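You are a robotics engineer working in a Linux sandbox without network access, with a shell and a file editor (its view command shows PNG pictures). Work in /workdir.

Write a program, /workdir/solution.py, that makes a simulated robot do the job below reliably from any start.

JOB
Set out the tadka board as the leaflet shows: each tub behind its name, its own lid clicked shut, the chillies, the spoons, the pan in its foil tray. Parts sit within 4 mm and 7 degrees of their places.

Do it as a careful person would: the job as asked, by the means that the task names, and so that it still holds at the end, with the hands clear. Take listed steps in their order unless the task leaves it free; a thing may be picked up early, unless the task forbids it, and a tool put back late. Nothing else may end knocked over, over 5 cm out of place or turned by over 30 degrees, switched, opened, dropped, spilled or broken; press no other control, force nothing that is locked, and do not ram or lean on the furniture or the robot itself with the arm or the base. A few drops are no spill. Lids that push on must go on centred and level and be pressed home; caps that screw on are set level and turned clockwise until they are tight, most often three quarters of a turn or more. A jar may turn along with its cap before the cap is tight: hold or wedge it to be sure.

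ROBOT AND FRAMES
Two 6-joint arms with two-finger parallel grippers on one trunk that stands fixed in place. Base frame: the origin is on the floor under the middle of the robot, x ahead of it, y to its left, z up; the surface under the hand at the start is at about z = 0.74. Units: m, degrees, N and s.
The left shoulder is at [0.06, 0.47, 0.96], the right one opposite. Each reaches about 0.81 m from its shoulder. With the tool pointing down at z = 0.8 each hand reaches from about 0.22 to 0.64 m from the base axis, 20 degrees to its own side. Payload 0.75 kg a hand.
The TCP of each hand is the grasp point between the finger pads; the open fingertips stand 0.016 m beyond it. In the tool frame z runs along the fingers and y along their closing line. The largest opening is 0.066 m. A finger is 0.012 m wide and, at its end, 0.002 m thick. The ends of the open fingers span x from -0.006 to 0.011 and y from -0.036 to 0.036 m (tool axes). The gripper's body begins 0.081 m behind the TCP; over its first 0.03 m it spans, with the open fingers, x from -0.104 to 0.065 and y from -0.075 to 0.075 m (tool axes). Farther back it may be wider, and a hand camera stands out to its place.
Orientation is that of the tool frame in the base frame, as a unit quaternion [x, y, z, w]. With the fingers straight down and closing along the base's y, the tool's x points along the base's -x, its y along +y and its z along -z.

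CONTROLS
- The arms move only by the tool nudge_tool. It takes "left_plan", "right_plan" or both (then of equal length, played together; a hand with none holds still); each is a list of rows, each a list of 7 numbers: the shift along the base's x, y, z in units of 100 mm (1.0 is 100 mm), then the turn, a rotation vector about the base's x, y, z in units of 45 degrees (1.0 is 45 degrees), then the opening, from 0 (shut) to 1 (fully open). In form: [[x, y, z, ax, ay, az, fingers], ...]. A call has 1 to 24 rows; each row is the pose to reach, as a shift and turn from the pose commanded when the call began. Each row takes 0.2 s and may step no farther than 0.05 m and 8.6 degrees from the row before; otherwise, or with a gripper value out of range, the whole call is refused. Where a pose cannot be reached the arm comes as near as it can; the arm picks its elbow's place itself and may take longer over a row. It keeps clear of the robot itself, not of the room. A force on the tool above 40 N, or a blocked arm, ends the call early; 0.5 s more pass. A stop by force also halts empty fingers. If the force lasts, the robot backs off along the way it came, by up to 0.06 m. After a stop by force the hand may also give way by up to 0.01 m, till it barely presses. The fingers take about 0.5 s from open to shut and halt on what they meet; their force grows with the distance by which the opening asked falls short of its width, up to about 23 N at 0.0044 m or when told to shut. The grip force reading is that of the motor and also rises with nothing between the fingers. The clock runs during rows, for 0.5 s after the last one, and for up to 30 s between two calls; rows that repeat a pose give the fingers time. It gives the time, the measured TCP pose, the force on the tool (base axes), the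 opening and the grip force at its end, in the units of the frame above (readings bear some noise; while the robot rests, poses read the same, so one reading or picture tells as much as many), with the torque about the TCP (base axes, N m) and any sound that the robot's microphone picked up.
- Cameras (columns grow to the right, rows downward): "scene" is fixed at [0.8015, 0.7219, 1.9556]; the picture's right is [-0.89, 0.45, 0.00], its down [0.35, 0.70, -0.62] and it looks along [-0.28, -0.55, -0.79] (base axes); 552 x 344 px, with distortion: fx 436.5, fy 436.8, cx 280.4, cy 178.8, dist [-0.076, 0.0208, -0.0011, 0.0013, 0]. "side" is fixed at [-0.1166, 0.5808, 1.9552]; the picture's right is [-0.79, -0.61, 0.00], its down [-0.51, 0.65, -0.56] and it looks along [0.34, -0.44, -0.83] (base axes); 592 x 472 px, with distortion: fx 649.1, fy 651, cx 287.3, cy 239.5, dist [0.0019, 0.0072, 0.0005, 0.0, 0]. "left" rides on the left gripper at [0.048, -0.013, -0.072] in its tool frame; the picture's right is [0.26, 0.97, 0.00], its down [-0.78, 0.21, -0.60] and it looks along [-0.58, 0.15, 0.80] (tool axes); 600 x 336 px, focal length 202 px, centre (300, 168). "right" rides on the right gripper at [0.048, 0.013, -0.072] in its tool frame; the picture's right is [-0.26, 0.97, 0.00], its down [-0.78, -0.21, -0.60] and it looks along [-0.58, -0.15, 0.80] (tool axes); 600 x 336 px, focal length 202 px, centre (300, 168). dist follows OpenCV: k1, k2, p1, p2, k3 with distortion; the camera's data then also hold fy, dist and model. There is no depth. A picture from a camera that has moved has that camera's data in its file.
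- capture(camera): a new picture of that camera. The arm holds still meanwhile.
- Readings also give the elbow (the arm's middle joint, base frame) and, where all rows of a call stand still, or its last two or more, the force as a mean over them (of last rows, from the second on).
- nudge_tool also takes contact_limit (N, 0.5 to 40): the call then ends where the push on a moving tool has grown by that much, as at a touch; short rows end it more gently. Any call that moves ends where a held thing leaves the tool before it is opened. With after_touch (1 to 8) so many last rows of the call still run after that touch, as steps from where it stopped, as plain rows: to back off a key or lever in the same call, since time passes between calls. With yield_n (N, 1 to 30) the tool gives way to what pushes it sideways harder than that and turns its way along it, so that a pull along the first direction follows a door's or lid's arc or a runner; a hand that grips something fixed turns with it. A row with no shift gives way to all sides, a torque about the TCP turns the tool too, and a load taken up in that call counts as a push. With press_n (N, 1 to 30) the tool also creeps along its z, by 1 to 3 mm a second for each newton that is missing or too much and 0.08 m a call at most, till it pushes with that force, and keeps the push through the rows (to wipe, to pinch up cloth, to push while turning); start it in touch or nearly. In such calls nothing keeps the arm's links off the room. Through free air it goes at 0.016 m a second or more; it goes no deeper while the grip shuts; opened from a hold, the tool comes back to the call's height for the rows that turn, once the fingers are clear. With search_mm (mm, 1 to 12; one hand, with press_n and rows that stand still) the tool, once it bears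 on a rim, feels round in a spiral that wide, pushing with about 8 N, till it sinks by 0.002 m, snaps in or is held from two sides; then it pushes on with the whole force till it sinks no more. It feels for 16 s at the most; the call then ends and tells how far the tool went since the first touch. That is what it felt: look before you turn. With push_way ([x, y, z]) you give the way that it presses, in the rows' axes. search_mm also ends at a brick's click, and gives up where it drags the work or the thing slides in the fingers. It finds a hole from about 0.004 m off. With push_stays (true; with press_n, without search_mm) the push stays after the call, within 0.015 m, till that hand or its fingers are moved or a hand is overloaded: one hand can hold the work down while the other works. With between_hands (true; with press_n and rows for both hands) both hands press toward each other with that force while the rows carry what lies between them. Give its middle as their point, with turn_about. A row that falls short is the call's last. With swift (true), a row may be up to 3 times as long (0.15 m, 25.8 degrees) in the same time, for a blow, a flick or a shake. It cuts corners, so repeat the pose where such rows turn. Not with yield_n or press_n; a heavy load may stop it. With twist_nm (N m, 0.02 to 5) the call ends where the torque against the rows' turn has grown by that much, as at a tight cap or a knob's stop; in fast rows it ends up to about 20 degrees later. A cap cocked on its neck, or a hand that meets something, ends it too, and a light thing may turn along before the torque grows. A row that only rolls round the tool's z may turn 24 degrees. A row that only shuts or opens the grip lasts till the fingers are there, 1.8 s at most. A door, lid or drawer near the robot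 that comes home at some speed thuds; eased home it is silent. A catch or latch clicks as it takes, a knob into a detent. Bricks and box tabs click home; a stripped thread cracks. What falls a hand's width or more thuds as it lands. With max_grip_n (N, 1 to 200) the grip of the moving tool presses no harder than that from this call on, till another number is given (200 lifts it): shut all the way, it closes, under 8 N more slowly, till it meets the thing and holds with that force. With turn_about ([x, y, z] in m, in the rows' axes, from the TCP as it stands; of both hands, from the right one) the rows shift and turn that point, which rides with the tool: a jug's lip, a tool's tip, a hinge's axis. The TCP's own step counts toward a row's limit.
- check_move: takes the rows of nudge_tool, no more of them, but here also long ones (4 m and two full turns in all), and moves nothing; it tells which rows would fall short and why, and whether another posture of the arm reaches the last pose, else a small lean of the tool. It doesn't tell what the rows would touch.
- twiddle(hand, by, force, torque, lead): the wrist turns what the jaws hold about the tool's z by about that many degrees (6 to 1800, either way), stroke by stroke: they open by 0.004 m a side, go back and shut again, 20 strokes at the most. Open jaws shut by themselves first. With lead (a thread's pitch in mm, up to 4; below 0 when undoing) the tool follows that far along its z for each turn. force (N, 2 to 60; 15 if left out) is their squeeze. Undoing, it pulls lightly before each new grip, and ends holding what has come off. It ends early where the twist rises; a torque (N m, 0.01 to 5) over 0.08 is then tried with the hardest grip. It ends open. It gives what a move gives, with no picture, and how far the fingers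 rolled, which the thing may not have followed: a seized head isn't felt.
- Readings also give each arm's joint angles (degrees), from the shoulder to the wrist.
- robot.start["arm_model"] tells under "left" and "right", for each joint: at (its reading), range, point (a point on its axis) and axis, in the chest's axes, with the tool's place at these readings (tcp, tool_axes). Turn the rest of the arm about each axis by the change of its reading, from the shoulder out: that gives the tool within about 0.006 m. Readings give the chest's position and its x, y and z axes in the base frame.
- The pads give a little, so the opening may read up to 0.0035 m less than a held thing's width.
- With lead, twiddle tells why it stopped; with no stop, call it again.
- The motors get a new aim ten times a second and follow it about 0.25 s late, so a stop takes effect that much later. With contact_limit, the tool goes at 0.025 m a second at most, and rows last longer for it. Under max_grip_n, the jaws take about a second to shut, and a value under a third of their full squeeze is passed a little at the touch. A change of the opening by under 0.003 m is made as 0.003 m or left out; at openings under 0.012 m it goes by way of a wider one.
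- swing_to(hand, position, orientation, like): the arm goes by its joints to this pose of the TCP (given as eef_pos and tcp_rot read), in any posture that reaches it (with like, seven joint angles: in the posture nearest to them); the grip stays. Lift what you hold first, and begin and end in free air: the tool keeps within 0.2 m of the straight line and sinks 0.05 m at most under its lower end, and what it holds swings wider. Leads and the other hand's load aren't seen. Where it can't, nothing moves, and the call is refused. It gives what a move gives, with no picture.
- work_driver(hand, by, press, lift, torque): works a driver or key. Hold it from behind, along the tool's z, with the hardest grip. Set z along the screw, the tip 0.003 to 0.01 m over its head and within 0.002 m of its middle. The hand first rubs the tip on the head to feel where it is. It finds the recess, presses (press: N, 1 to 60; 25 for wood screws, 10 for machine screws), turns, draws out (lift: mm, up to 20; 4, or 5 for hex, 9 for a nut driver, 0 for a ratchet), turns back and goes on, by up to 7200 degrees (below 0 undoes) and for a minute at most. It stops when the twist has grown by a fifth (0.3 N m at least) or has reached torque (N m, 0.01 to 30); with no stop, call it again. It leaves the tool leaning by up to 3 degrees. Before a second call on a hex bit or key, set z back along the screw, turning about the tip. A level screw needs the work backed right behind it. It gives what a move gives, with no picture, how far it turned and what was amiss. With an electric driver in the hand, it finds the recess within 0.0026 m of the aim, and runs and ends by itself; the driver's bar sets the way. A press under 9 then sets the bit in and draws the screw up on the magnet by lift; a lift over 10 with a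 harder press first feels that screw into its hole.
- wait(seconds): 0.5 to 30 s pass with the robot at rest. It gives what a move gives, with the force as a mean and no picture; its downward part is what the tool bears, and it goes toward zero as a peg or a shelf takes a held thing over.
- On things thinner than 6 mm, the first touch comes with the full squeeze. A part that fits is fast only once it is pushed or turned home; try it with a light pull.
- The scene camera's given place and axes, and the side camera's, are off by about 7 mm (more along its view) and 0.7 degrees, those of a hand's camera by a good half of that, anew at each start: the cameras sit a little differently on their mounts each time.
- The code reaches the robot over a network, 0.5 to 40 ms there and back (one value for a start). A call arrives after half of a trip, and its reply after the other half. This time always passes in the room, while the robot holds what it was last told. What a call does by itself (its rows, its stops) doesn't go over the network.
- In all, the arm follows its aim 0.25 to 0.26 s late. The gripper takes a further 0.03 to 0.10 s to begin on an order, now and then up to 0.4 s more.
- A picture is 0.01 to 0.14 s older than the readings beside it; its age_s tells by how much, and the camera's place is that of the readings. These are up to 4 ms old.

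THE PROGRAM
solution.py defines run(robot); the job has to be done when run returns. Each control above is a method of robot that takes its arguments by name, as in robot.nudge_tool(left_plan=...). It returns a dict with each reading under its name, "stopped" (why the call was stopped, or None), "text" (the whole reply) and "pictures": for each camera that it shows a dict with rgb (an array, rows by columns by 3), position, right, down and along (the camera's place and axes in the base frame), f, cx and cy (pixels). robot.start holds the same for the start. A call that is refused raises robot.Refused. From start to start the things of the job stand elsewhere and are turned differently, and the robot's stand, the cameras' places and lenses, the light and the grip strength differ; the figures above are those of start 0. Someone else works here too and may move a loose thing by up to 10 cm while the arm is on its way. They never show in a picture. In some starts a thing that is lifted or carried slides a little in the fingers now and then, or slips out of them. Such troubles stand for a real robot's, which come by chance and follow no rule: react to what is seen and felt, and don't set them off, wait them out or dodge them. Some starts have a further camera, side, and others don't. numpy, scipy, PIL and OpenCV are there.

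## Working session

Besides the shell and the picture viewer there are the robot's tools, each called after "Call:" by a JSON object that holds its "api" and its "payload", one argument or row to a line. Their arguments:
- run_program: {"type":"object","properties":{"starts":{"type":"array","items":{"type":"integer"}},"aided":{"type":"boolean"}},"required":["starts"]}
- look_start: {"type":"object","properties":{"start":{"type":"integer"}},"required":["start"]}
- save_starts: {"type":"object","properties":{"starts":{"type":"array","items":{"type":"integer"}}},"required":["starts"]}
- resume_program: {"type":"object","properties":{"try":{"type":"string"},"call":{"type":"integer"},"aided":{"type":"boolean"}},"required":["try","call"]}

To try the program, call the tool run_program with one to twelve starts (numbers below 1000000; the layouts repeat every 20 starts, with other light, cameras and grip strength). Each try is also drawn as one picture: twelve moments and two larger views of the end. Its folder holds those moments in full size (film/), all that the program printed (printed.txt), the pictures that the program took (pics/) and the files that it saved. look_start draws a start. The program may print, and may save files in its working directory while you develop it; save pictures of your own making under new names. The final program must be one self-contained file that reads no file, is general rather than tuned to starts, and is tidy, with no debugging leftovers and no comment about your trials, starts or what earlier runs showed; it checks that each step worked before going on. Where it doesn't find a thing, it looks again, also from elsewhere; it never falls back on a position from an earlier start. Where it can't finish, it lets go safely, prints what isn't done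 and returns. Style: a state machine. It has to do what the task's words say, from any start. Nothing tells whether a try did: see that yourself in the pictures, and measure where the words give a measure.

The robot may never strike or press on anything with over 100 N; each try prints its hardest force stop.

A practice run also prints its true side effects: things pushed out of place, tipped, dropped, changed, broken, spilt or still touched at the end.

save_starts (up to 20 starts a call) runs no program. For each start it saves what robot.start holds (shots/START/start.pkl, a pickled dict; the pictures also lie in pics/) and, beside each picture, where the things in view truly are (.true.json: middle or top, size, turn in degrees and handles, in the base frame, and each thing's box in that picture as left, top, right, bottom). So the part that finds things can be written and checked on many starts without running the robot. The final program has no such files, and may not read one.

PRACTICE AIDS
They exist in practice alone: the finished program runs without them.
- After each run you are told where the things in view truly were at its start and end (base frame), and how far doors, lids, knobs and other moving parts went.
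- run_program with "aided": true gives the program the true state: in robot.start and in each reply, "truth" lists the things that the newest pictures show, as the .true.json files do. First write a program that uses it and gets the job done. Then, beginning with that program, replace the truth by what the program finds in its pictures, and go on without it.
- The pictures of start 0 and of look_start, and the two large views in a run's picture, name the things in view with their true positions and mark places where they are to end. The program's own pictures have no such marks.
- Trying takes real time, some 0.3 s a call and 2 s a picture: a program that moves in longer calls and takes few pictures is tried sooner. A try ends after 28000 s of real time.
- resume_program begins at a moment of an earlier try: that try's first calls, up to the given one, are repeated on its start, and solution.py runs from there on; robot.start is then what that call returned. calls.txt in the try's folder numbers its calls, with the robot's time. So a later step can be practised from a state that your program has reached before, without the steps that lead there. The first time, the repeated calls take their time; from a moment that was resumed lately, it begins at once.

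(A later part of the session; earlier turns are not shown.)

```bash
cd /workdir; ls runs | tail -5; cat exp/x13.py
```

```text
056_start41
057_start41
058_start41
059_start41
060_start41
def _T(s,name):
    for n,k,r in s.robot.log[::-1]:
        for t in r.get('truth') or []:
            if name in t['name']: return t
def _ft(s):
    t,b=_T(s,'foil'),_T(s,'board')
    return '%d/%dy%d'%(round(t['centre'][2]*1000-765),t['tilt'],(t['yaw']-b['yaw'])%22.5)
Foil.THIN=1
_PS=[(225,),(45,),(225,),(45,),(225,),(45,)]; _INS=['near','far']; _K=[0]
_N=[0]; _ck=Job.check; _HOME=[]; _BACK=[False]; _lw=Job.lower; NUDGES=np.zeros((len(_INS),2))
def _kind(): return _INS[(_K[0]+_N[0]//2)%len(_INS)]
Foil.TWIST=10
def _lower2(s,nudge):
    if _BACK[0]: return _lw(s,nudge)
    arm=s.transfer.arm; out=[]; mv=arm.move
    g=apply(inverse(s.held),FINGERTIP); near=unit(g*(1,1,0))
    def move(*a,**k): mv(*a,**k); out.append(_ft(s))
    out.append('%s %d %s:'%(_kind(),round(math.atan2(*(s.transfer.target[:3,:3]@near)[1::-1])/DEG)%360,_ft(s)))
    arm.move=move
    try: _lw(s,nudge)
    finally: del arm.move; _log('   ',*out,'w%.1f g%.1f'%(arm.width/MM,arm.grip))
    _K[0]+=1
    return 0. if _K[0]>=len(_INS) or not s.holds() else 1.
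Job.lower=_lower2
def _way(s,grip):
    if _BACK[0]: return [(pose(h*MM*UP),NO_PUSH) for h in (20,10,1)]
    near=unit(grip*(1,1,0)); axis=np.eye(3)[np.argmax(abs(near))]*np.sign(near[np.argmax(abs(near))])
    def stage(turn,tilt,shift,height,pull):
        twist=np.r_[np.cross(UP,near)*tilt*DEG,(near*shift+UP*height)*MM]
        return pose(rotation=rot_z(turn*DEG))@twisted(np.eye(4),twist,grip),pull*near
    near=bearings(math.atan2(*(_J[0].transfer.target[:3,:3].T@bearings(Foil.HELD_AT[0]*DEG))[1::-1])); T=(4,8,12,6,0,-4,-8,-12,-6,0)
    if _kind()=='near':
        return ([stage(0,5,-3,24,0),stage(0,5,-3,6,0),stage(0,4,0,6,.5),stage(0,1,0,6,.5)]
            +[stage(t,1,0,5,.5) for t in T]+[stage(0,0,0,2,0)])
    return ([stage(0,-8,3,38,0),stage(0,-8,3,20,0),stage(0,-7,0,18,-.6),stage(0,-4,0,12,-.6)]
        +[stage(t,-3,0,9,-.6) for t in T]+[stage(0,0,0,2,0)])
Foil.way_in=_way
Foil.HELD_AT=_PS[0]
def _check(s):
    part=s.part; s.tries[part]=0; s.tries[part,State.PLAN]=0; t=_T(s,'foil'); arm=s.transfer.arm; _K[0]=0
    if not _BACK[0]: _log('  RESULT',_PS[_N[0]],len(s.robot.log),_ft(s))
    if t['tilt']>1: _ck(s)
    else: arm.set_opening(FULL_OPENING); s.look(arm)
    if any(max(q.get('left_grip_force',0),q.get('right_grip_force',0))>20 for n,k,q in s.robot.log[3:]): return State.END
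    part.done=False; _BACK[0]=not _BACK[0]; part.tight=not _BACK[0]
    part.goal=inverse(s.scene.board.place)@_HOME[0] if _BACK[0] else Foil().goal
    if _BACK[0] and _N[0]+1==len(_PS): return State.END
    _N[0]+=not _BACK[0]; Foil.HELD_AT=_PS[_N[0]]
    return State.CHOOSE
Job.check=_check
_ap=Job.approach
def _app(s):
    if not _HOME: _HOME.append(s.part.place.copy())
    _K[0]=0
    return _ap(s)
Job.approach=_app
_lose0=Thing.lose
def _keep(s):
    s.place=_J[0].scene.board.place@(_J[0].transfer.origin); s.tries=0
Foil.lose=_keep
Job.open_parts=lambda s: [s.scene.foil] if s.tries[State.RECOVER]<4 and s.scene.foil.place is not None else []
Job.inspect=Job.find=lambda s: State.END
Job.bring_board=lambda s: (s.tries.update({State.BRING_BOARD:9}),State.CHOOSE)[1]
def run(robot,_r=run):
    globals()['print']=lambda *a,**k: None
    _r(robot)
_MAX=900
```

Call:
{"api": "resume_program", "payload": {
  "try": "015_start41",
  "call": 215,
  "aided": true
}}

```text
start 41: the program did not end by itself; ended at 1036 s after 297 calls; force stops 0; side effects: none; picture: runs/061_start41/film.png
truly, at the start (base frame, m): tadka board middle [0.483, 0.03, 0.771], turned -87.0 degrees; ghee tub middle [0.607, -0.195, 0.773], turned -90.0 degrees; hing tub middle [0.527, -0.195, 0.773], turned -90.0 degrees; cumin tub middle [0.607, -0.355, 0.773], turned -90.0 degrees; mustard tub middle [0.527, -0.275, 0.773], turned -90.0 degrees; garlic tub middle [0.539, -0.364, 0.773], turned 158.0 degrees; turmeric tub middle [0.596, -0.288, 0.773], turned 118.0 degrees; large ghee spoon middle [0.609, 0.313, 0.818], turned -92.0 degrees; medium cumin spoon middle [0.61, 0.417, 0.811], turned -92.0 degrees; small hing spoon middle [0.606, 0.366, 0.806], turned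 -92.0 degrees; foil drip tray middle [0.505, 0.426, 0.762], turned -92.0 degrees; black tadka pan middle [0.377, 0.386, 0.77], turned -84.0 degrees; whole chilli middle [0.433, 0.294, 0.755], turned -101.0 degrees; whole chilli middle [0.485, 0.291, 0.755], turned -92.0 degrees; whole chilli middle [0.538, 0.289, 0.755], turned -83.0 degrees; yellow lid middle [0.367, -0.275, 0.755], turned 90.0 degrees
truly, at the end (base frame, m): tadka board middle [0.408, 0.003, 0.771], turned -90.0 degrees; ghee tub middle [0.607, -0.195, 0.773], turned -90.0 degrees; hing tub middle [0.527, -0.195, 0.773], turned -90.0 degrees; cumin tub middle [0.422, -0.034, 0.776], turned -94.0 degrees; mustard tub middle [0.527, -0.275, 0.773], turned -90.0 degrees; garlic tub middle [0.539, -0.364, 0.773], turned 157.0 degrees; turmeric tub middle [0.613, -0.263, 0.773], turned 119.0 degrees; large ghee spoon middle [0.609, 0.313, 0.818], turned -92.0 degrees; medium cumin spoon middle [0.61, 0.417, 0.811], turned -92.0 degrees; small hing spoon middle [0.605, 0.366, 0.806], turned -92.0 degrees; foil drip tray middle [0.408, 0.201, 0.771], turned 154.0 degrees; black tadka pan middle [0.377, 0.386, 0.77], turned -84.0 degrees; whole chilli middle [0.46, 0.036, 0.774], turned 0.0 degrees; whole chilli middle [0.485, 0.291, 0.755], turned -92.0 degrees; whole chilli middle [0.538, 0.289, 0.755], turned -83.0 degrees; yellow lid middle [0.367, -0.275, 0.755], turned 90.0 degrees
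```

```bash
cd /workdir; cat runs/061_start41/printed.txt | tail -20; cd dev; ./lg.sh 061 | grep -v -E "refit|GRASP|head|lower|held p" | awk '/nip/{print "  nip n="NF-1,$NF; next}{print}' | cut -c1-260 | tail -60
```

```text
  nip n=10 2.7/3.6
  w 2.7 g 3.5
    near 227 30/5y12: 13/5y12 14/6y12 11/3y12 10/4y13 8/4y16 10/4y21 10/3y17 9/4y14 8/8y9 9/8y6 9/9y2 8/7y5 6/5y11 6/5y12 w2.7 g4.0
    far 225 32/9y11: 13/8y12 13/8y12 11/5y12 9/4y15 9/4y19 8/5y0 8/4y18 8/4y12 9/5y8 8/4y4 8/5y0 7/4y5 8/5y11 6/4y11 w2.7 g3.3
  RESULT (225,) 83 6/6y12
  nip n=7 3.9/3.1
  w 3.9 g 3.3
RECOVER foil tray #113 t498
```

```bash
cd /workdir; ls runs/061_start41; tail -30 runs/061_start41/log.txt | cut -c1-220; tail -5 runs/061_start41/calls.txt | cut -c1-200; cat dev/lg.sh; cat dev/trace.py
```

```text
calls.txt
film
film.png
log.txt
pics
printed.txt
solution.py
PLAN foil tray #297 t1036
PLAN foil tray #297 t1036
PLAN foil tray #297 t1036
PLAN foil tray #297 t1036
PLAN foil tray #297 t1036
PLAN foil tray #297 t1036
PLAN foil tray #297 t1036
PLAN foil tray #297 t1036
PLAN foil tray #297 t1036
PLAN foil tray #297 t1036
PLAN foil tray #297 t1036
PLAN foil tray #297 t1036
PLAN foil tray #297 t1036
PLAN foil tray #297 t1036
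PLAN foil tray #297 t1036
PLAN foil tray #297 t1036
PLAN foil tray #297 t1036
PLAN foil tray #297 t1036
PLAN foil tray #297 t1036
PLAN foil tray #297 t1036
PLAN foil tray #297 t1036
PLAN foil tray #297 t1036
PLAN foil tray #297 t1036
PLAN foil tray #297 t1036
PLAN foil tray #297 t1036
PLAN foil tray #297 t1036
PLAN foil tray #297 t1036
PLAN foil tray #297 t1036
PLAN foil tray #297 t1036
PLAN foil tray #297 t1036
508 1027.8 s capture
509 1032.1 s nudge_tool
510 1032.1 s capture
511 1036.3 s nudge_tool
512 1036.3 s capture
#!/bin/bash
grep -v "^PLAN\|^APPROACH\|^CARRY\|^SET_DOWN\|^CHECK\|left the tool" /workdir/runs/$1*/log.txt | sed -E 's/(ok|FAIL) ([0-9.]+\/[0-9]+ ){4,}/\1 ... /' | cut -c1-230

# ---- development only: tracing -------------------------------------------------------------
import pickle, time, traceback, copy
_F=open('log.txt','w'); _SNAP=[]; _REC=[]; _J=[None]; _FITS=[]
np.set_printoptions(precision=1,suppress=True,linewidth=200)
import builtins
def _log(*a): builtins.print(*a,file=_F,flush=True)
import io,zlib
class _P(pickle.Pickler):
    def persistent_id(s,o):
        if isinstance(o,Rec): return '@robot'
        if isinstance(o,type) and o.__module__==__name__: return o.__name__
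        if isinstance(o,dict) and 'pictures' in o: return ('@reply',{k:v for k,v in o.items() if k!='pictures'})
def _dumps(o): b=io.BytesIO(); _P(b).dump(o); return zlib.compress(b.getvalue(),1)
def _loads(b,robot):
    u=pickle.Unpickler(io.BytesIO(zlib.decompress(b))) if 0 else type('U',(pickle.Unpickler,),{'persistent_load':lambda s,p: robot if p=='@robot' else p[1] if isinstance(p,tuple) else globals()[p]})(io.BytesIO(zlib.decompress(b)))
    return u.load()
def _fmt(tw): return f"r{(tw[:3]/DEG).round(1)} s{(tw[3:]/MM).round(1)}"
def _wrap(cls,name,after):
    f=getattr(cls,name)
    def g(s,*a,**k):
        before=after(s,None,None,*a,**k); r=f(s,*a,**k)
        try: after(s,before if before is not None else True,r,*a,**k)
        except Exception as e: _log('  trace',name,repr(e)[:60])
        return r
    setattr(cls,name,g)
_fo=fit_outline
def fit_outline(*a,**k):
    r=_fo(*a,**k); _FITS.append(r); del _FITS[:-30]; return r
def _state(name):
    f=getattr(Job,name)
    def g(s):
        R=s.robot; c=time.process_time()
        if name in('choose','plan'):
            _SNAP.append((len(R.log)-1,len(_REC),name,_dumps(s.__dict__)))
        if name!='choose': _log(f"{name.upper()} {s.part.name if s.part else ''} #{len(R.log)-1} t{max(a.reply['time'] for a in s.arms):.0f}")
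        try: r=f(s)
        except Exception as e: _log('  !!',type(e).__name__,str(e)[:80]); raise
        if name=='plan' and r is State.APPROACH:
            t=s.transfer; tl=s.part.place@t.grasp; m=twist_between(s.part.goal,t.target)
            _log(f"  {t.arm.hand} head {heading_of(t.arm.hand,tl)/DEG:.0f}->{heading_of(t.arm.hand,s.scene.board.place@t.target@t.grasp)/DEG:.0f} lean {180-tilt_of(tl)/DEG:.0f}{'' if tl[2,0]<=0 else 'neg'} off {norm(m[3:])/MM:.0f}mm {norm(m[:3])/DEG:.0f}d cpu {time.process_time()-c:.1f}")
        if name in('survey','find'): _log('  missing',[t.name for t in (*s.scene.parts,s.scene.holder,*s.scene.mats) if t.place is None],f'cpu {time.process_time()-c:.0f}')
        if name in('survey','bring_board') and s.scene.board.place is not None: b=s.scene.board.place; _log(f"  board {b[0,3]:.3f} {b[1,3]:.3f} {yaw_of(b)/DEG:.1f} cpu {time.process_time()-c:.0f}")
        if name=='grasp': _log(f"  w {s.transfer.arm.width/MM:.1f} g {s.transfer.arm.reply[s.transfer.arm.hand+'_grip_force']}")
        return r
    setattr(Job,name,g)
for _n in State:
    if _n is not State.END: _state(_n.name.lower())
def _pic(s,b,r):
    if b is not None: j=_J[0]; _REC.append(dict(hand=s.hand,q=s.q.copy(),width=s.width,call=len(j.robot.log)-1,part=j.part.name if j.part else None,held=None if j.held is None else j.held.copy(),taken=j.taken))
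_wrap(Arm,'picture',_pic)
def _look(s,b,r,arm):
    if b is not None: _REC[-1].update(camera=r.camera.copy(),tool=arm.tool,board=s.scene.board.place,places={t.name:t.place for t in (*s.scene.parts,s.scene.holder)})
_wrap(Job,'look',_look)
def _refit(s,b,r,thing,views):
    if b is None: _FITS.clear(); return thing.place
    d=twist_between(b,thing.place); m=twist_between(thing.goal,inverse(s.board.place)@thing.place)
    _log(f"  refit {thing.name} p{len(_REC)} {'ok' if r else 'FAIL'}",' '.join(f'{f.share:.2f}/{f.seen}' for f in _FITS),'change',_fmt(d),*(['miss',_fmt(m)] if s.on_board(thing.place) else []),f'legible {thing.legible}' if isinstance(thing,Tub) else '')
_wrap(Scene,'refit',_refit)
def _held(s,b,r,*a,**k):
    if b is None: _FITS.clear()
    if b is not None: f=max((f for f in _FITS if norm(f.centre-apply(s.transfer.arm.tool,FINGERTIP))<.03),key=lambda f:f.merit); d=twist_between(s.taken@pose(inverse(s.taken)[:3,:3]@(FINGERTIP-s.taken[:3,3])),s.held@pose(inverse(s.taken)[:3,:3]@(FINGERTIP-s.taken[:3,3]))); _log(f"  held p{len(_REC)} {f.share:.2f}/{f.seen}",_fmt(d),f"w {s.transfer.arm.width/MM:.1f} board {_FITS[0].share:.2f}/{_FITS[0].seen}",f'legible {s.part.legible}' if isinstance(s.part,Tub) else '')
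_wrap(Job,'see_held',_held)
def _lower(s,b,r,nudge):
    if b is not None: _log(f"  lower {nudge/MM} -> {r/MM:.1f}",_fmt(twist_between(s.way_in()[0][-1],s.transfer.arm.tool)),s.transfer.arm.reply[s.transfer.arm.hand+'_contact_force'])
_wrap(Job,'lower',_lower)
def _push(s,b,r,contact,force):
    if b is not None: _log(f"  push {force}",_fmt(twist_between(contact,s.tool)),s.reply[s.hand+'_contact_force'],s.reply.get('heard') or '')
_wrap(Arm,'push_down',_push)
def _read(s,b,r,reply):
    if b is not None and (reply.get("stopped") or reply.get("heard") not in(None,"snap")): _log("  EVENT",s.hand,(reply.get("stopped") or "").replace("; the commanded pose is now the measured one","")[-60:],reply.get('heard'))
_wrap(Arm,'read',_read)
def _loosen(s,b,r,shift,place=None):
    if b is not None and shift>1.1*MM: _log(f'  loosen {shift/MM:.1f}')
_wrap(Calibration,'loosen_board',_loosen)
def _lose(s,b,r):
    if b is None and s.place is not None: _log('  LOST',s.name)
_wrap(Thing,'lose',_lose)
def _note(s,b,r,thing,views,area):
    if b is not None and _J[0].part is not None: _log('  search',thing.name,None if thing.place is None else (thing.place[:3,3]/MM).round(),'' if thing.place is None else f'tilt {tilt_of(thing.place)/DEG:.0f}')
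_wrap(Scene,'search',_note)
def _REFRESH(s):
    new=Scene(s.calibration)
    for a,b in zip(s.scene.parts+[s.scene.board],new.parts+[new.board]):
        for k in ('goal','seats','tools','liking','body','load','points','middle','reach','clouds','rests'):
            if k in b.__dict__: setattr(a,k,getattr(b,k))
_init=Job.__init__; _run=run
def _newinit(s,robot):
    _J[0]=s
    if not globals().get('RESUME'): _init(s,robot)
    else:
        import base64; s.__dict__.update(_loads(base64.b64decode(RESUME),robot)); _REFRESH(s)
        Job.survey=lambda s: State.CHOOSE
        for a in s.arms: a.grip=0.
Job.__init__=_newinit
def run(robot):
    R=Rec(robot); t0=time.time()
    try: _run(R)
    except Exception: _log(traceback.format_exc()); print(traceback.format_exc()[-600:])
    finally:
        _log(f'real {time.time()-t0:.0f}s'); R.dump(); pickle.dump(_REC,open('rec.pkl','wb')); pickle.dump(_SNAP,open('snap.pkl','wb'))
def _nip(s,b,r,*a):
    if b is None: return len(s.robot.log)
    _log('  nip',' '.join(f"{q[s.hand+'_gripper_width']/MM:.1f}/{q[s.hand+'_grip_force']:.1f}" for n,a,q in s.robot.log[b:][1::2]))
_wrap(Arm,'nip',_nip)
```

```bash
cd /workdir; cat src/60_job.py
```

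```text
# ----------------------------------------------------------------------------------------------
# The job, as a state machine.
# ----------------------------------------------------------------------------------------------
class State(enum.Enum):
    SURVEY = "look over the table, calibrate the arms and find the things"
    BRING_BOARD = "slide the board to where both hands reach it well"
    CHOOSE = "take up the next part of the leaflet"
    FIND = "look for a part that is not where it was thought to be"
    PLAN = "choose the hand, the grasp and the way"
    APPROACH = "go over the part and look at it from close by"
    GRASP = "take the part"
    CARRY = "bring it over its place"
    SET_DOWN = "lower it into its place and let go"
    PRESS = "press a lid till it clicks"
    CHECK = "see that the part sits where it should"
    INSPECT = "look the whole board over"
    RECOVER = "come to a safe stand after a setback"
    FINISH = "take the hands away and report"
    END = "nothing more"


# Places of the right tool (x, y, z, heading, lean) that between them show its half of the table.
LOOKOUTS = ((0.37, -0.11, 1.00, 20, 10), (0.43, -0.09, 0.94, 80, 15), (0.41, -0.15, 0.93, -20, 30),
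            (0.47, -0.11, 0.93, 45, 25), (0.31, -0.33, 0.97, 0, 5), (0.42, -0.33, 0.96, 0, 15),
            (0.54, -0.33, 0.96, 0, 20), (0.51, -0.43, 0.96, 80, 15), (0.51, -0.27, 0.96, -70, 15),
            (0.55, -0.31, 0.96, 140, 5))
PARKED = (0.30, -0.40, 1.05, -20, 0)
PRESS_FORCES, PRESS_GAPE = (10, 16, 22, 28, 34), 20 * MM
NUDGES = np.array([(0, 0), (0, 1.2), (0, -1.2), (0, 2.4), (0, -2.4), (1.6, 0), (-1.6, 0), (0, 3.6), (0, -3.6)]) * MM
MOST_TRIES = 9


def mirrored(hand, x, y, z, heading, lean):
    side = -SIDES[hand]
    return pose((x, side * y, z), tool_rotation(side * heading * DEG, lean * DEG))


class Job:
    def __init__(self, robot):
        self.robot = robot
        self.calibration = Calibration(robot.start)
        self.arms = [Arm(robot, hand, self.calibration) for hand in SIDES]
        self.scene = Scene(self.calibration)
        self.part = self.transfer = self.held = self.taken = None
        self.tries = collections.Counter()

    def run(self):
        state = State.SURVEY
        while state is not State.END:
            try:
                state = getattr(self, state.name.lower())()
            except (Setback, self.robot.Refused) as setback:
                print(f"Setback on trying to {state.value} ({self.part.name if self.part else 'board'}): {setback}")
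                self.tries[State.RECOVER] += 1
                state = self.after_setback(state, setback)

    def after_setback(self, state, setback):
        if state is State.FINISH:
            return State.END
        if self.tries[State.RECOVER] > 60:
            return State.FINISH
        only_shifted = isinstance(setback, Slip) and self.held is not None and self.holds()
        return State.CARRY if only_shifted else State.RECOVER

    # Moving and looking -----------------------------------------------------------------------
    def way(self, arm, target):
        carried = [] if self.held is None else [self.part]
        load = apply(self.held, self.part.load) if carried else ()
        solids = self.scene.supports() + self.scene.obstacles(*carried)
        return route(arm, arm.tool, target, solids, max(arm.width, arm.opening), load)

    def travel(self, arm, target):
        way = self.way(arm, target)
        if way is None:
            raise Setback("there is no clear way")
        arm.move(*way, stride=0.035 if self.held is None else 0.025)

    def park(self, *arms):
        for arm in arms:
            target = mirrored(arm.hand, *PARKED)
            if norm(arm.tool[:3, 3] - target[:3, 3]) > 0.03:
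                self.travel(arm, target)

    def take_turn(self, arm):
        """Gives the table to this arm, with its fingers open."""
        self.park(*(other for other in self.arms if other is not arm))
        arm.opening = FULL_OPENING

    def look(self, arm):
        view = arm.view(arm.picture(), arm.q)
        self.scene.watch_board(view)
        return view

    def look_at(self, point, heading, distance=0.2, leans=(20, 35, 5)):
        """A view of the point from as near this heading as the nearer hand can have it: a list of one or none."""
        arm = min(self.arms, key=lambda arm: norm(point - shoulder(arm.hand))) if self.transfer is None else self.transfer.arm
        self.take_turn(arm)
        for turn, lean in itertools.product((0, 20, -20, 40, -40, 60, -60), leans):
            tool = viewpoint(point, heading + turn * DEG, lean * DEG, distance)
            if slack(arm.joints(tool)) > 12 * DEG and self.way(arm, tool):
                self.travel(arm, tool)
                return [self.look(arm)]
        return []

    def overview(self):
        """For a part too large to be seen whole from where it is taken, two views from farther off."""
        point = apply(self.part.place, 0.02 * UP)
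        outward = math.atan2(*(point - shoulder(self.transfer.arm.hand))[1::-1])
        return [view for side in (-1, 1) if self.part.large
                for view in self.look_at(point, outward + side * 45 * DEG, 0.19, (20, 30, 5))]

    def tour(self):
        """Views of the whole table, each time from somewhat other places."""
        self.tries[State.SURVEY] += 1
        offset = 0.03 * min(1, self.tries[State.SURVEY] - 1) * bearings(2.4 * self.tries[State.SURVEY])
        views = []
        for arm in sorted(self.arms, key=lambda arm: -norm(arm.tool[:3, 3] - mirrored(arm.hand, *PARKED)[:3, 3])):
            self.take_turn(arm)
            shots = []
            for lookout in LOOKOUTS:
                tool = shifted(mirrored(arm.hand, *lookout), offset)
                while slack(arm.joints(tool)) < 10 * DEG and tool[0, 3] > 0.3:
                    tool = shifted(tool, 0.01 * unit((shoulder(arm.hand) - tool[:3, 3]) * (1, 1, 0)))
                if self.way(arm, tool):
                    self.travel(arm, tool)
                    shots.append((arm.picture(), arm.q))
            if self.tries[State.SURVEY] == 1:
                arm.calibrate_mount([picture for picture, _ in shots])
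            for shot in shots:
                views.append(arm.view(*shot))
                self.scene.watch_board(views[-1])
        for view in views:
            view.camera = self.calibration.camera(view.hand, view.q)
        return views

    # Holding a part ---------------------------------------------------------------------------
    def holds(self):
        arm, part = self.transfer.arm, self.part
        least, most = max(0.4 * part.girth, part.girth - 6 * MM), min(part.gape - 4 * MM, part.girth + 9 * MM)
        return arm.grip > 0.6 and least < arm.width < most

    def way_in(self, nudge=(0.0, 0.0)):
        """The tool's poses and pushes on the held part's way into its target."""
        if not self.holds():
            raise Setback("it has slipped out")
        target = self.scene.board.place @ shifted(self.transfer.target, (*nudge, 0))
        stages, pushes = zip(*self.part.way_in(apply(inverse(self.held), FINGERTIP)))
        return target @ np.array(stages) @ inverse(self.held), np.array(pushes) @ target[:3, :3].T

    def above(self, nudge=(0.0, 0.0)):
        return self.way_in(nudge)[0][0]

    def see_held(self, lifted=True):
        """Looks how the part lies in the fingers now."""
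        arm, part = self.transfer.arm, self.part
        part.place = arm.tool @ self.held
        view = self.look(arm)
        tool, tip = arm.tool, apply(arm.tool, FINGERTIP)
        guesses, leeway = part.in_grip(tool, tool @ self.taken, lifted)
        fit = max((fit_outline([view], part.shape, guess, leeway, tip, 20, tries=3) for guess in guesses),
                  key=lambda fit: fit.merit)
        if fit.share > 0.6 and fit.seen > 12:
            self.held = inverse(tool) @ fit.place
            if isinstance(part, Tub):
                turn = part.label_turn(fit.place, [view], [])
                if part.legible and abs(turn) < 25 * DEG:
                    self.held = self.held @ pose(rotation=rot_z(turn))

    def lower(self, nudge):
        """Lowers the part till it is in or stands on something; gives its height over its target."""
        arm = self.transfer.arm
        tools, pushes = self.way_in(nudge)
        sunk = 0.0
        for tool, push in zip(tools[1:], pushes[1:]):
            for _ in range(4):
                with contextlib.suppress(Slip):
                    arm.move(raised(tool, sunk), stride=0.007, free=False, push=push)
                    break
                sunk = 0.0
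            if not self.holds():
                return 0.0
            over = arm.tool[2, 3] - tool[2, 3]
            if over > 8 * MM:
                break
            sunk = max(0.0, sunk - 0.7 * over)
        return arm.tool[2, 3] - tools[-1][2, 3] + self.part.drop

    def let_go(self, arm, gape):
        arm.set_opening(gape, rows=2)
        self.held = None
        self.calibration.loosen_board(0.5 * MM)
        arm.move(backed(arm.tool, 0.015), backed(arm.tool, STANDOFF), stride=0.02)

    # The states -------------------------------------------------------------------------------
    def survey(self):
        views = self.tour()
        if self.scene.board.place is None:
            return State.SURVEY if self.tries[State.SURVEY] < 3 else State.FINISH
        self.scene.search_all(views)
        self.scene.fence_off()
        return State.CHOOSE

    def bring_board(self):
        self.tries[State.BRING_BOARD] += 1
        board, planner = self.scene.board, BoardPlanner(self.scene, self.arms)
        way = planner.way()
        grips = way and planner.grips(way)
        if not grips:
            self.tries[State.BRING_BOARD] = MOST_TRIES
            return State.CHOOSE
        grasps, way = grips
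        self.take_turn(self.arms[0])
        for arm, grasp in zip(self.arms, grasps):
            arm.opening = FULL_OPENING
            self.travel(arm, backed(board.place @ grasp, STANDOFF))
            self.look(arm)
        if norm(twist_between(way[0], board.place)[3:]) > 8 * MM:
            return State.CHOOSE
        for arm, grasp in zip(self.arms, grasps):
            arm.set_opening(board.gape)
            arm.move(board.place @ grasp, stride=0.015, free=False)
            if not arm.settle(board.place @ grasp, 2.5 * MM, 3 * MM, tries=1):
                raise Setback("the fingers did not get round its wall")
        for arm in self.arms:
            arm.set_opening(0.0, rows=2, max_grip_n=30)
            if arm.width < 3 * MM:
                raise Setback("the fingers missed its wall")
        grasps = [inverse(way[0]) @ arm.tool for arm in self.arms]
        move_together(self.arms, [np.array(way[1:]) @ grasp for grasp in grasps])
        for arm in self.arms:
            arm.relax()
        felt = blend(*(arm.tool @ inverse(grasp) for arm, grasp in zip(self.arms, grasps)), 0.5)
        self.calibration.loosen_board(8 * MM, felt)
        self.scene.board_moved(self.calibration.board)
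        for arm in self.arms:
            arm.set_opening(board.gape, rows=2)
        for arm in self.arms:
            self.let_go(arm, board.gape)
            arm.set_opening(FULL_OPENING)
            self.look(arm)
        self.park(*self.arms[1:])
        self.look_at(board.place[:3, 3] + (0, 0.02, 0), -50 * DEG, 0.26)
        return State.CHOOSE

    def open_parts(self):
        """The parts of the leaflet's first unfinished step that can still be done."""
        for step in self.scene.steps:
            parts = [part for part in step if not part.done and self.tries[part] < MOST_TRIES
                     and (part.base is None or part.base.done)]
            if parts:
                return parts
        return []

    def choose(self):
        self.transfer = self.part = None
        for thing in (*self.scene.parts, self.scene.holder):
            if thing.place is None and self.tries[thing, State.FIND] < 3:
                self.part = thing
                return State.FIND
        if self.tries[State.BRING_BOARD] < 5 and not any(part.done for part in self.scene.parts):
            return State.BRING_BOARD
        parts = self.open_parts()
        if not parts:
            return State.INSPECT
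        self.part = min(parts, key=lambda part: self.tries[part, State.PLAN])
        if self.part.place is None:
            self.tries[self.part] = MOST_TRIES
            return State.CHOOSE
        return State.PLAN

    def find(self):
        thing = self.part
        self.tries[thing, State.FIND] += 1
        if thing.last_seen is not None:
            views, area = [], area_round(thing.last_seen, 0.15)
            for heading in (0, 70, -70):
                views += self.look_at(thing.last_seen, heading * DEG, 0.27)
            self.scene.search(thing, views, area)
            thing.last_seen = None
        else:
            self.scene.search_all(self.tour())
        if thing.place is not None:
            self.tries[thing, State.FIND] = 0
        return State.CHOOSE

    def plan(self):
        self.tries[self.part, State.PLAN] += 1
        if self.tries[self.part] >= MOST_TRIES or self.tries[self.part, State.PLAN] > 3 * MOST_TRIES:
            self.tries[self.part] = MOST_TRIES
            return State.CHOOSE
        self.transfer = Planner(self.scene, self.arms, self.part).plan()
        if self.transfer is None:
            raise Setback("no grasp will do")
        return State.APPROACH

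    def approach(self):
        arm, part, scene = self.transfer.arm, self.part, self.scene
        planned = part.place
        views = self.overview()
        self.take_turn(arm)
        self.travel(arm, backed(part.place @ self.transfer.grasp, STANDOFF))
        views.insert(0, self.look(arm))
        if not scene.refit(part, views):
            part.lose()
            return State.CHOOSE
        if not scene.check_neighbours(part, views[0]):
            return State.CHOOSE
        change = twist_between(planned, part.place)
        as_planned = norm(change[3:]) < 8 * MM and norm(change[:3]) < 10 * DEG
        return State.GRASP if as_planned and freedom(arm, part.place @ self.transfer.grasp) else State.PLAN

    def grasp(self):
        arm, part, grasp = self.transfer.arm, self.part, self.transfer.grasp
        self.tries[part] += 1
        tool = part.place @ grasp
        arm.set_opening(part.gape)
        arm.move(backed(tool, 0.022), tool, stride=0.015, free=False)
        blocked = (inverse(tool) @ arm.tool)[2, 3] < -5 * MM
        if blocked or not (arm.settle(tool, 1.6 * MM, 2 * MM, 2) or arm.settle(tool, 3 * MM, 3.5 * MM, 1)):
            raise Setback("the fingers did not get round it")
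        part.take(arm)
        if isinstance(part, Foil) and arm.width > part.THIN and self.tries[part, State.GRASP] % 4 < 3:
            self.tries[part, State.GRASP] += 1
            self.tries[part] -= 1
            self.let_go(arm, part.gape)
            part.place = part.place @ pose(rotation=rot_z(part.FACET / 2))
            return State.APPROACH
        self.tries[part, State.GRASP] = 0
        if not self.holds():
            raise Setback("the fingers missed it")
        off = twist_between(np.eye(4), inverse(arm.tool) @ tool) * (0, 1, 0, 1, 0, 1)
        self.held = self.taken = twisted(inverse(grasp), off, np.zeros(3))
        if len(part.swivels) > 1:
            self.see_held(lifted=False)
            self.taken, part.place = self.held, arm.tool @ self.held
        self.transfer.origin = inverse(self.scene.board.place) @ part.place
        arm.sounds.clear()
        arm.move(raised(tool, 0.02), stride=0.012, free=False)
        return State.CARRY

    def carry(self):
        self.travel(self.transfer.arm, raised(self.above(), 12 * MM))
        return State.SET_DOWN

    def set_down(self):
        arm, part = self.transfer.arm, self.part
        for nudge in NUDGES:
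            for _ in range(3):
                self.see_held()
                above = self.above(nudge)
                near = norm(twist_between(arm.tool, above)[3:]) < 3 * MM
                arm.settle(above)
                if near:
                    break
            if self.lower(nudge) < 5.5 * MM:
                part.place = self.scene.board.place @ self.transfer.target
                self.let_go(arm, part.gape)
                return State.CHECK
            arm.move(above, stride=0.008, free=False)
        raise Setback("it does not go in")

    def press(self):
        arm, lid = self.transfer.arm, self.part
        self.tries[lid] += 1
        top = apply(lid.place, lid.HEIGHT * UP)
        outward = math.atan2(*(top - shoulder(arm.hand))[1::-1])
        turns, leans = np.radians(list(itertools.product((0, 20, -20), (0, 10, 20, 30, 40, 50)))).T
        tools = np.array([pose(top, tool_rotation(outward + turn, lean)) @ pose(-FINGER_EDGES[1])
                          for turn, lean in zip(turns, leans)])
        scores = ease(arm, tools, PRESS_GAPE, [], self.scene.obstacles(lid, lid.base)) * np.exp(-turns ** 2 - leans)
        if not scores.any():
            raise Setback("the fingers can't get at it")
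        tool = tools[scores.argmax()]
        arm.opening = PRESS_GAPE
        self.travel(arm, raised(tool, 0.02))
        arm.settle(raised(tool, 6 * MM), 1 * MM, 2 * MM)
        arm.move(raised(tool, -3 * MM), stride=0.006, free=False)
        for force in PRESS_FORCES:
            arm.push_down(tool, force)
            if arm.clicked():
                break
        arm.move(tool, raised(tool, 0.02), backed(tool, STANDOFF), stride=0.02, free=False)
        self.calibration.loosen_board(1 * MM)
        lid.place = raised(lid.place, -2 * MM * arm.clicked())
        return State.CHECK

    def check(self):
        arm, part, scene = self.transfer.arm, self.part, self.scene
        arm.set_opening(FULL_OPENING)
        views = [self.look(arm)]
        views = self.overview() + views
        if not scene.refit(part, views):
            part.lose()
            return State.CHOOSE
        if isinstance(part, Tub) and not part.legible and scene.on_board(part.place):
            scene.refit(part, views + self.look_at(part.centre, yaw_of(part.place) + math.pi / 2, 0.15, (30, 40, 20)))
        if not part.sits(scene.board.place, strict=self.tries[part] < 3):
            return State.PLAN
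        if isinstance(part, Lid) and not arm.clicked():
            return State.PRESS if self.tries[part] < MOST_TRIES else State.CHOOSE
        part.done = True
        return State.CHOOSE

    def inspect(self):
        scene, board = self.scene, self.scene.board.place
        views = []
        for x, y in ((0.074, -0.03), (0.074, 0.06), (-0.073, -0.07), (-0.073, 0.07)):
            views += self.look_at(apply(board, (x, y, 0.02)), yaw_of(board) + math.pi / 2, 0.2, (30, 45, 15))
        for part in scene.parts:
            if part.done:
                scene.refit(part, views)
        return State.FINISH

    def recover(self):
        part, transfer = self.part, self.transfer
        self.tries[part] += 1
        for arm in self.arms:
            arm.limber_up()
        if self.held is not None:
            if self.holds() and transfer.target is not transfer.origin:
                transfer.target = transfer.origin
                return State.CARRY
            if self.holds():
                self.lower(NUDGES[0])
            part.place, self.held = transfer.arm.tool @ self.held, None
            part.lose()
        for arm in self.arms:
            if arm.tool[2, 3] < 0.9:
                arm.relax()
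                self.let_go(arm, min(FULL_OPENING, max(arm.opening, arm.width + 10 * MM)))
        return State.CHOOSE

    def finish(self):
        for arm in self.arms:
            arm.opening = FULL_OPENING
            self.park(arm)
        return State.END


def run(robot):
    job = Job(robot)
    job.run()
    missing = [part.name for step in job.scene.steps for part in step if not part.done]
    print("Not done: " + ", ".join(missing) if missing else "The tadka board is set out.")
```

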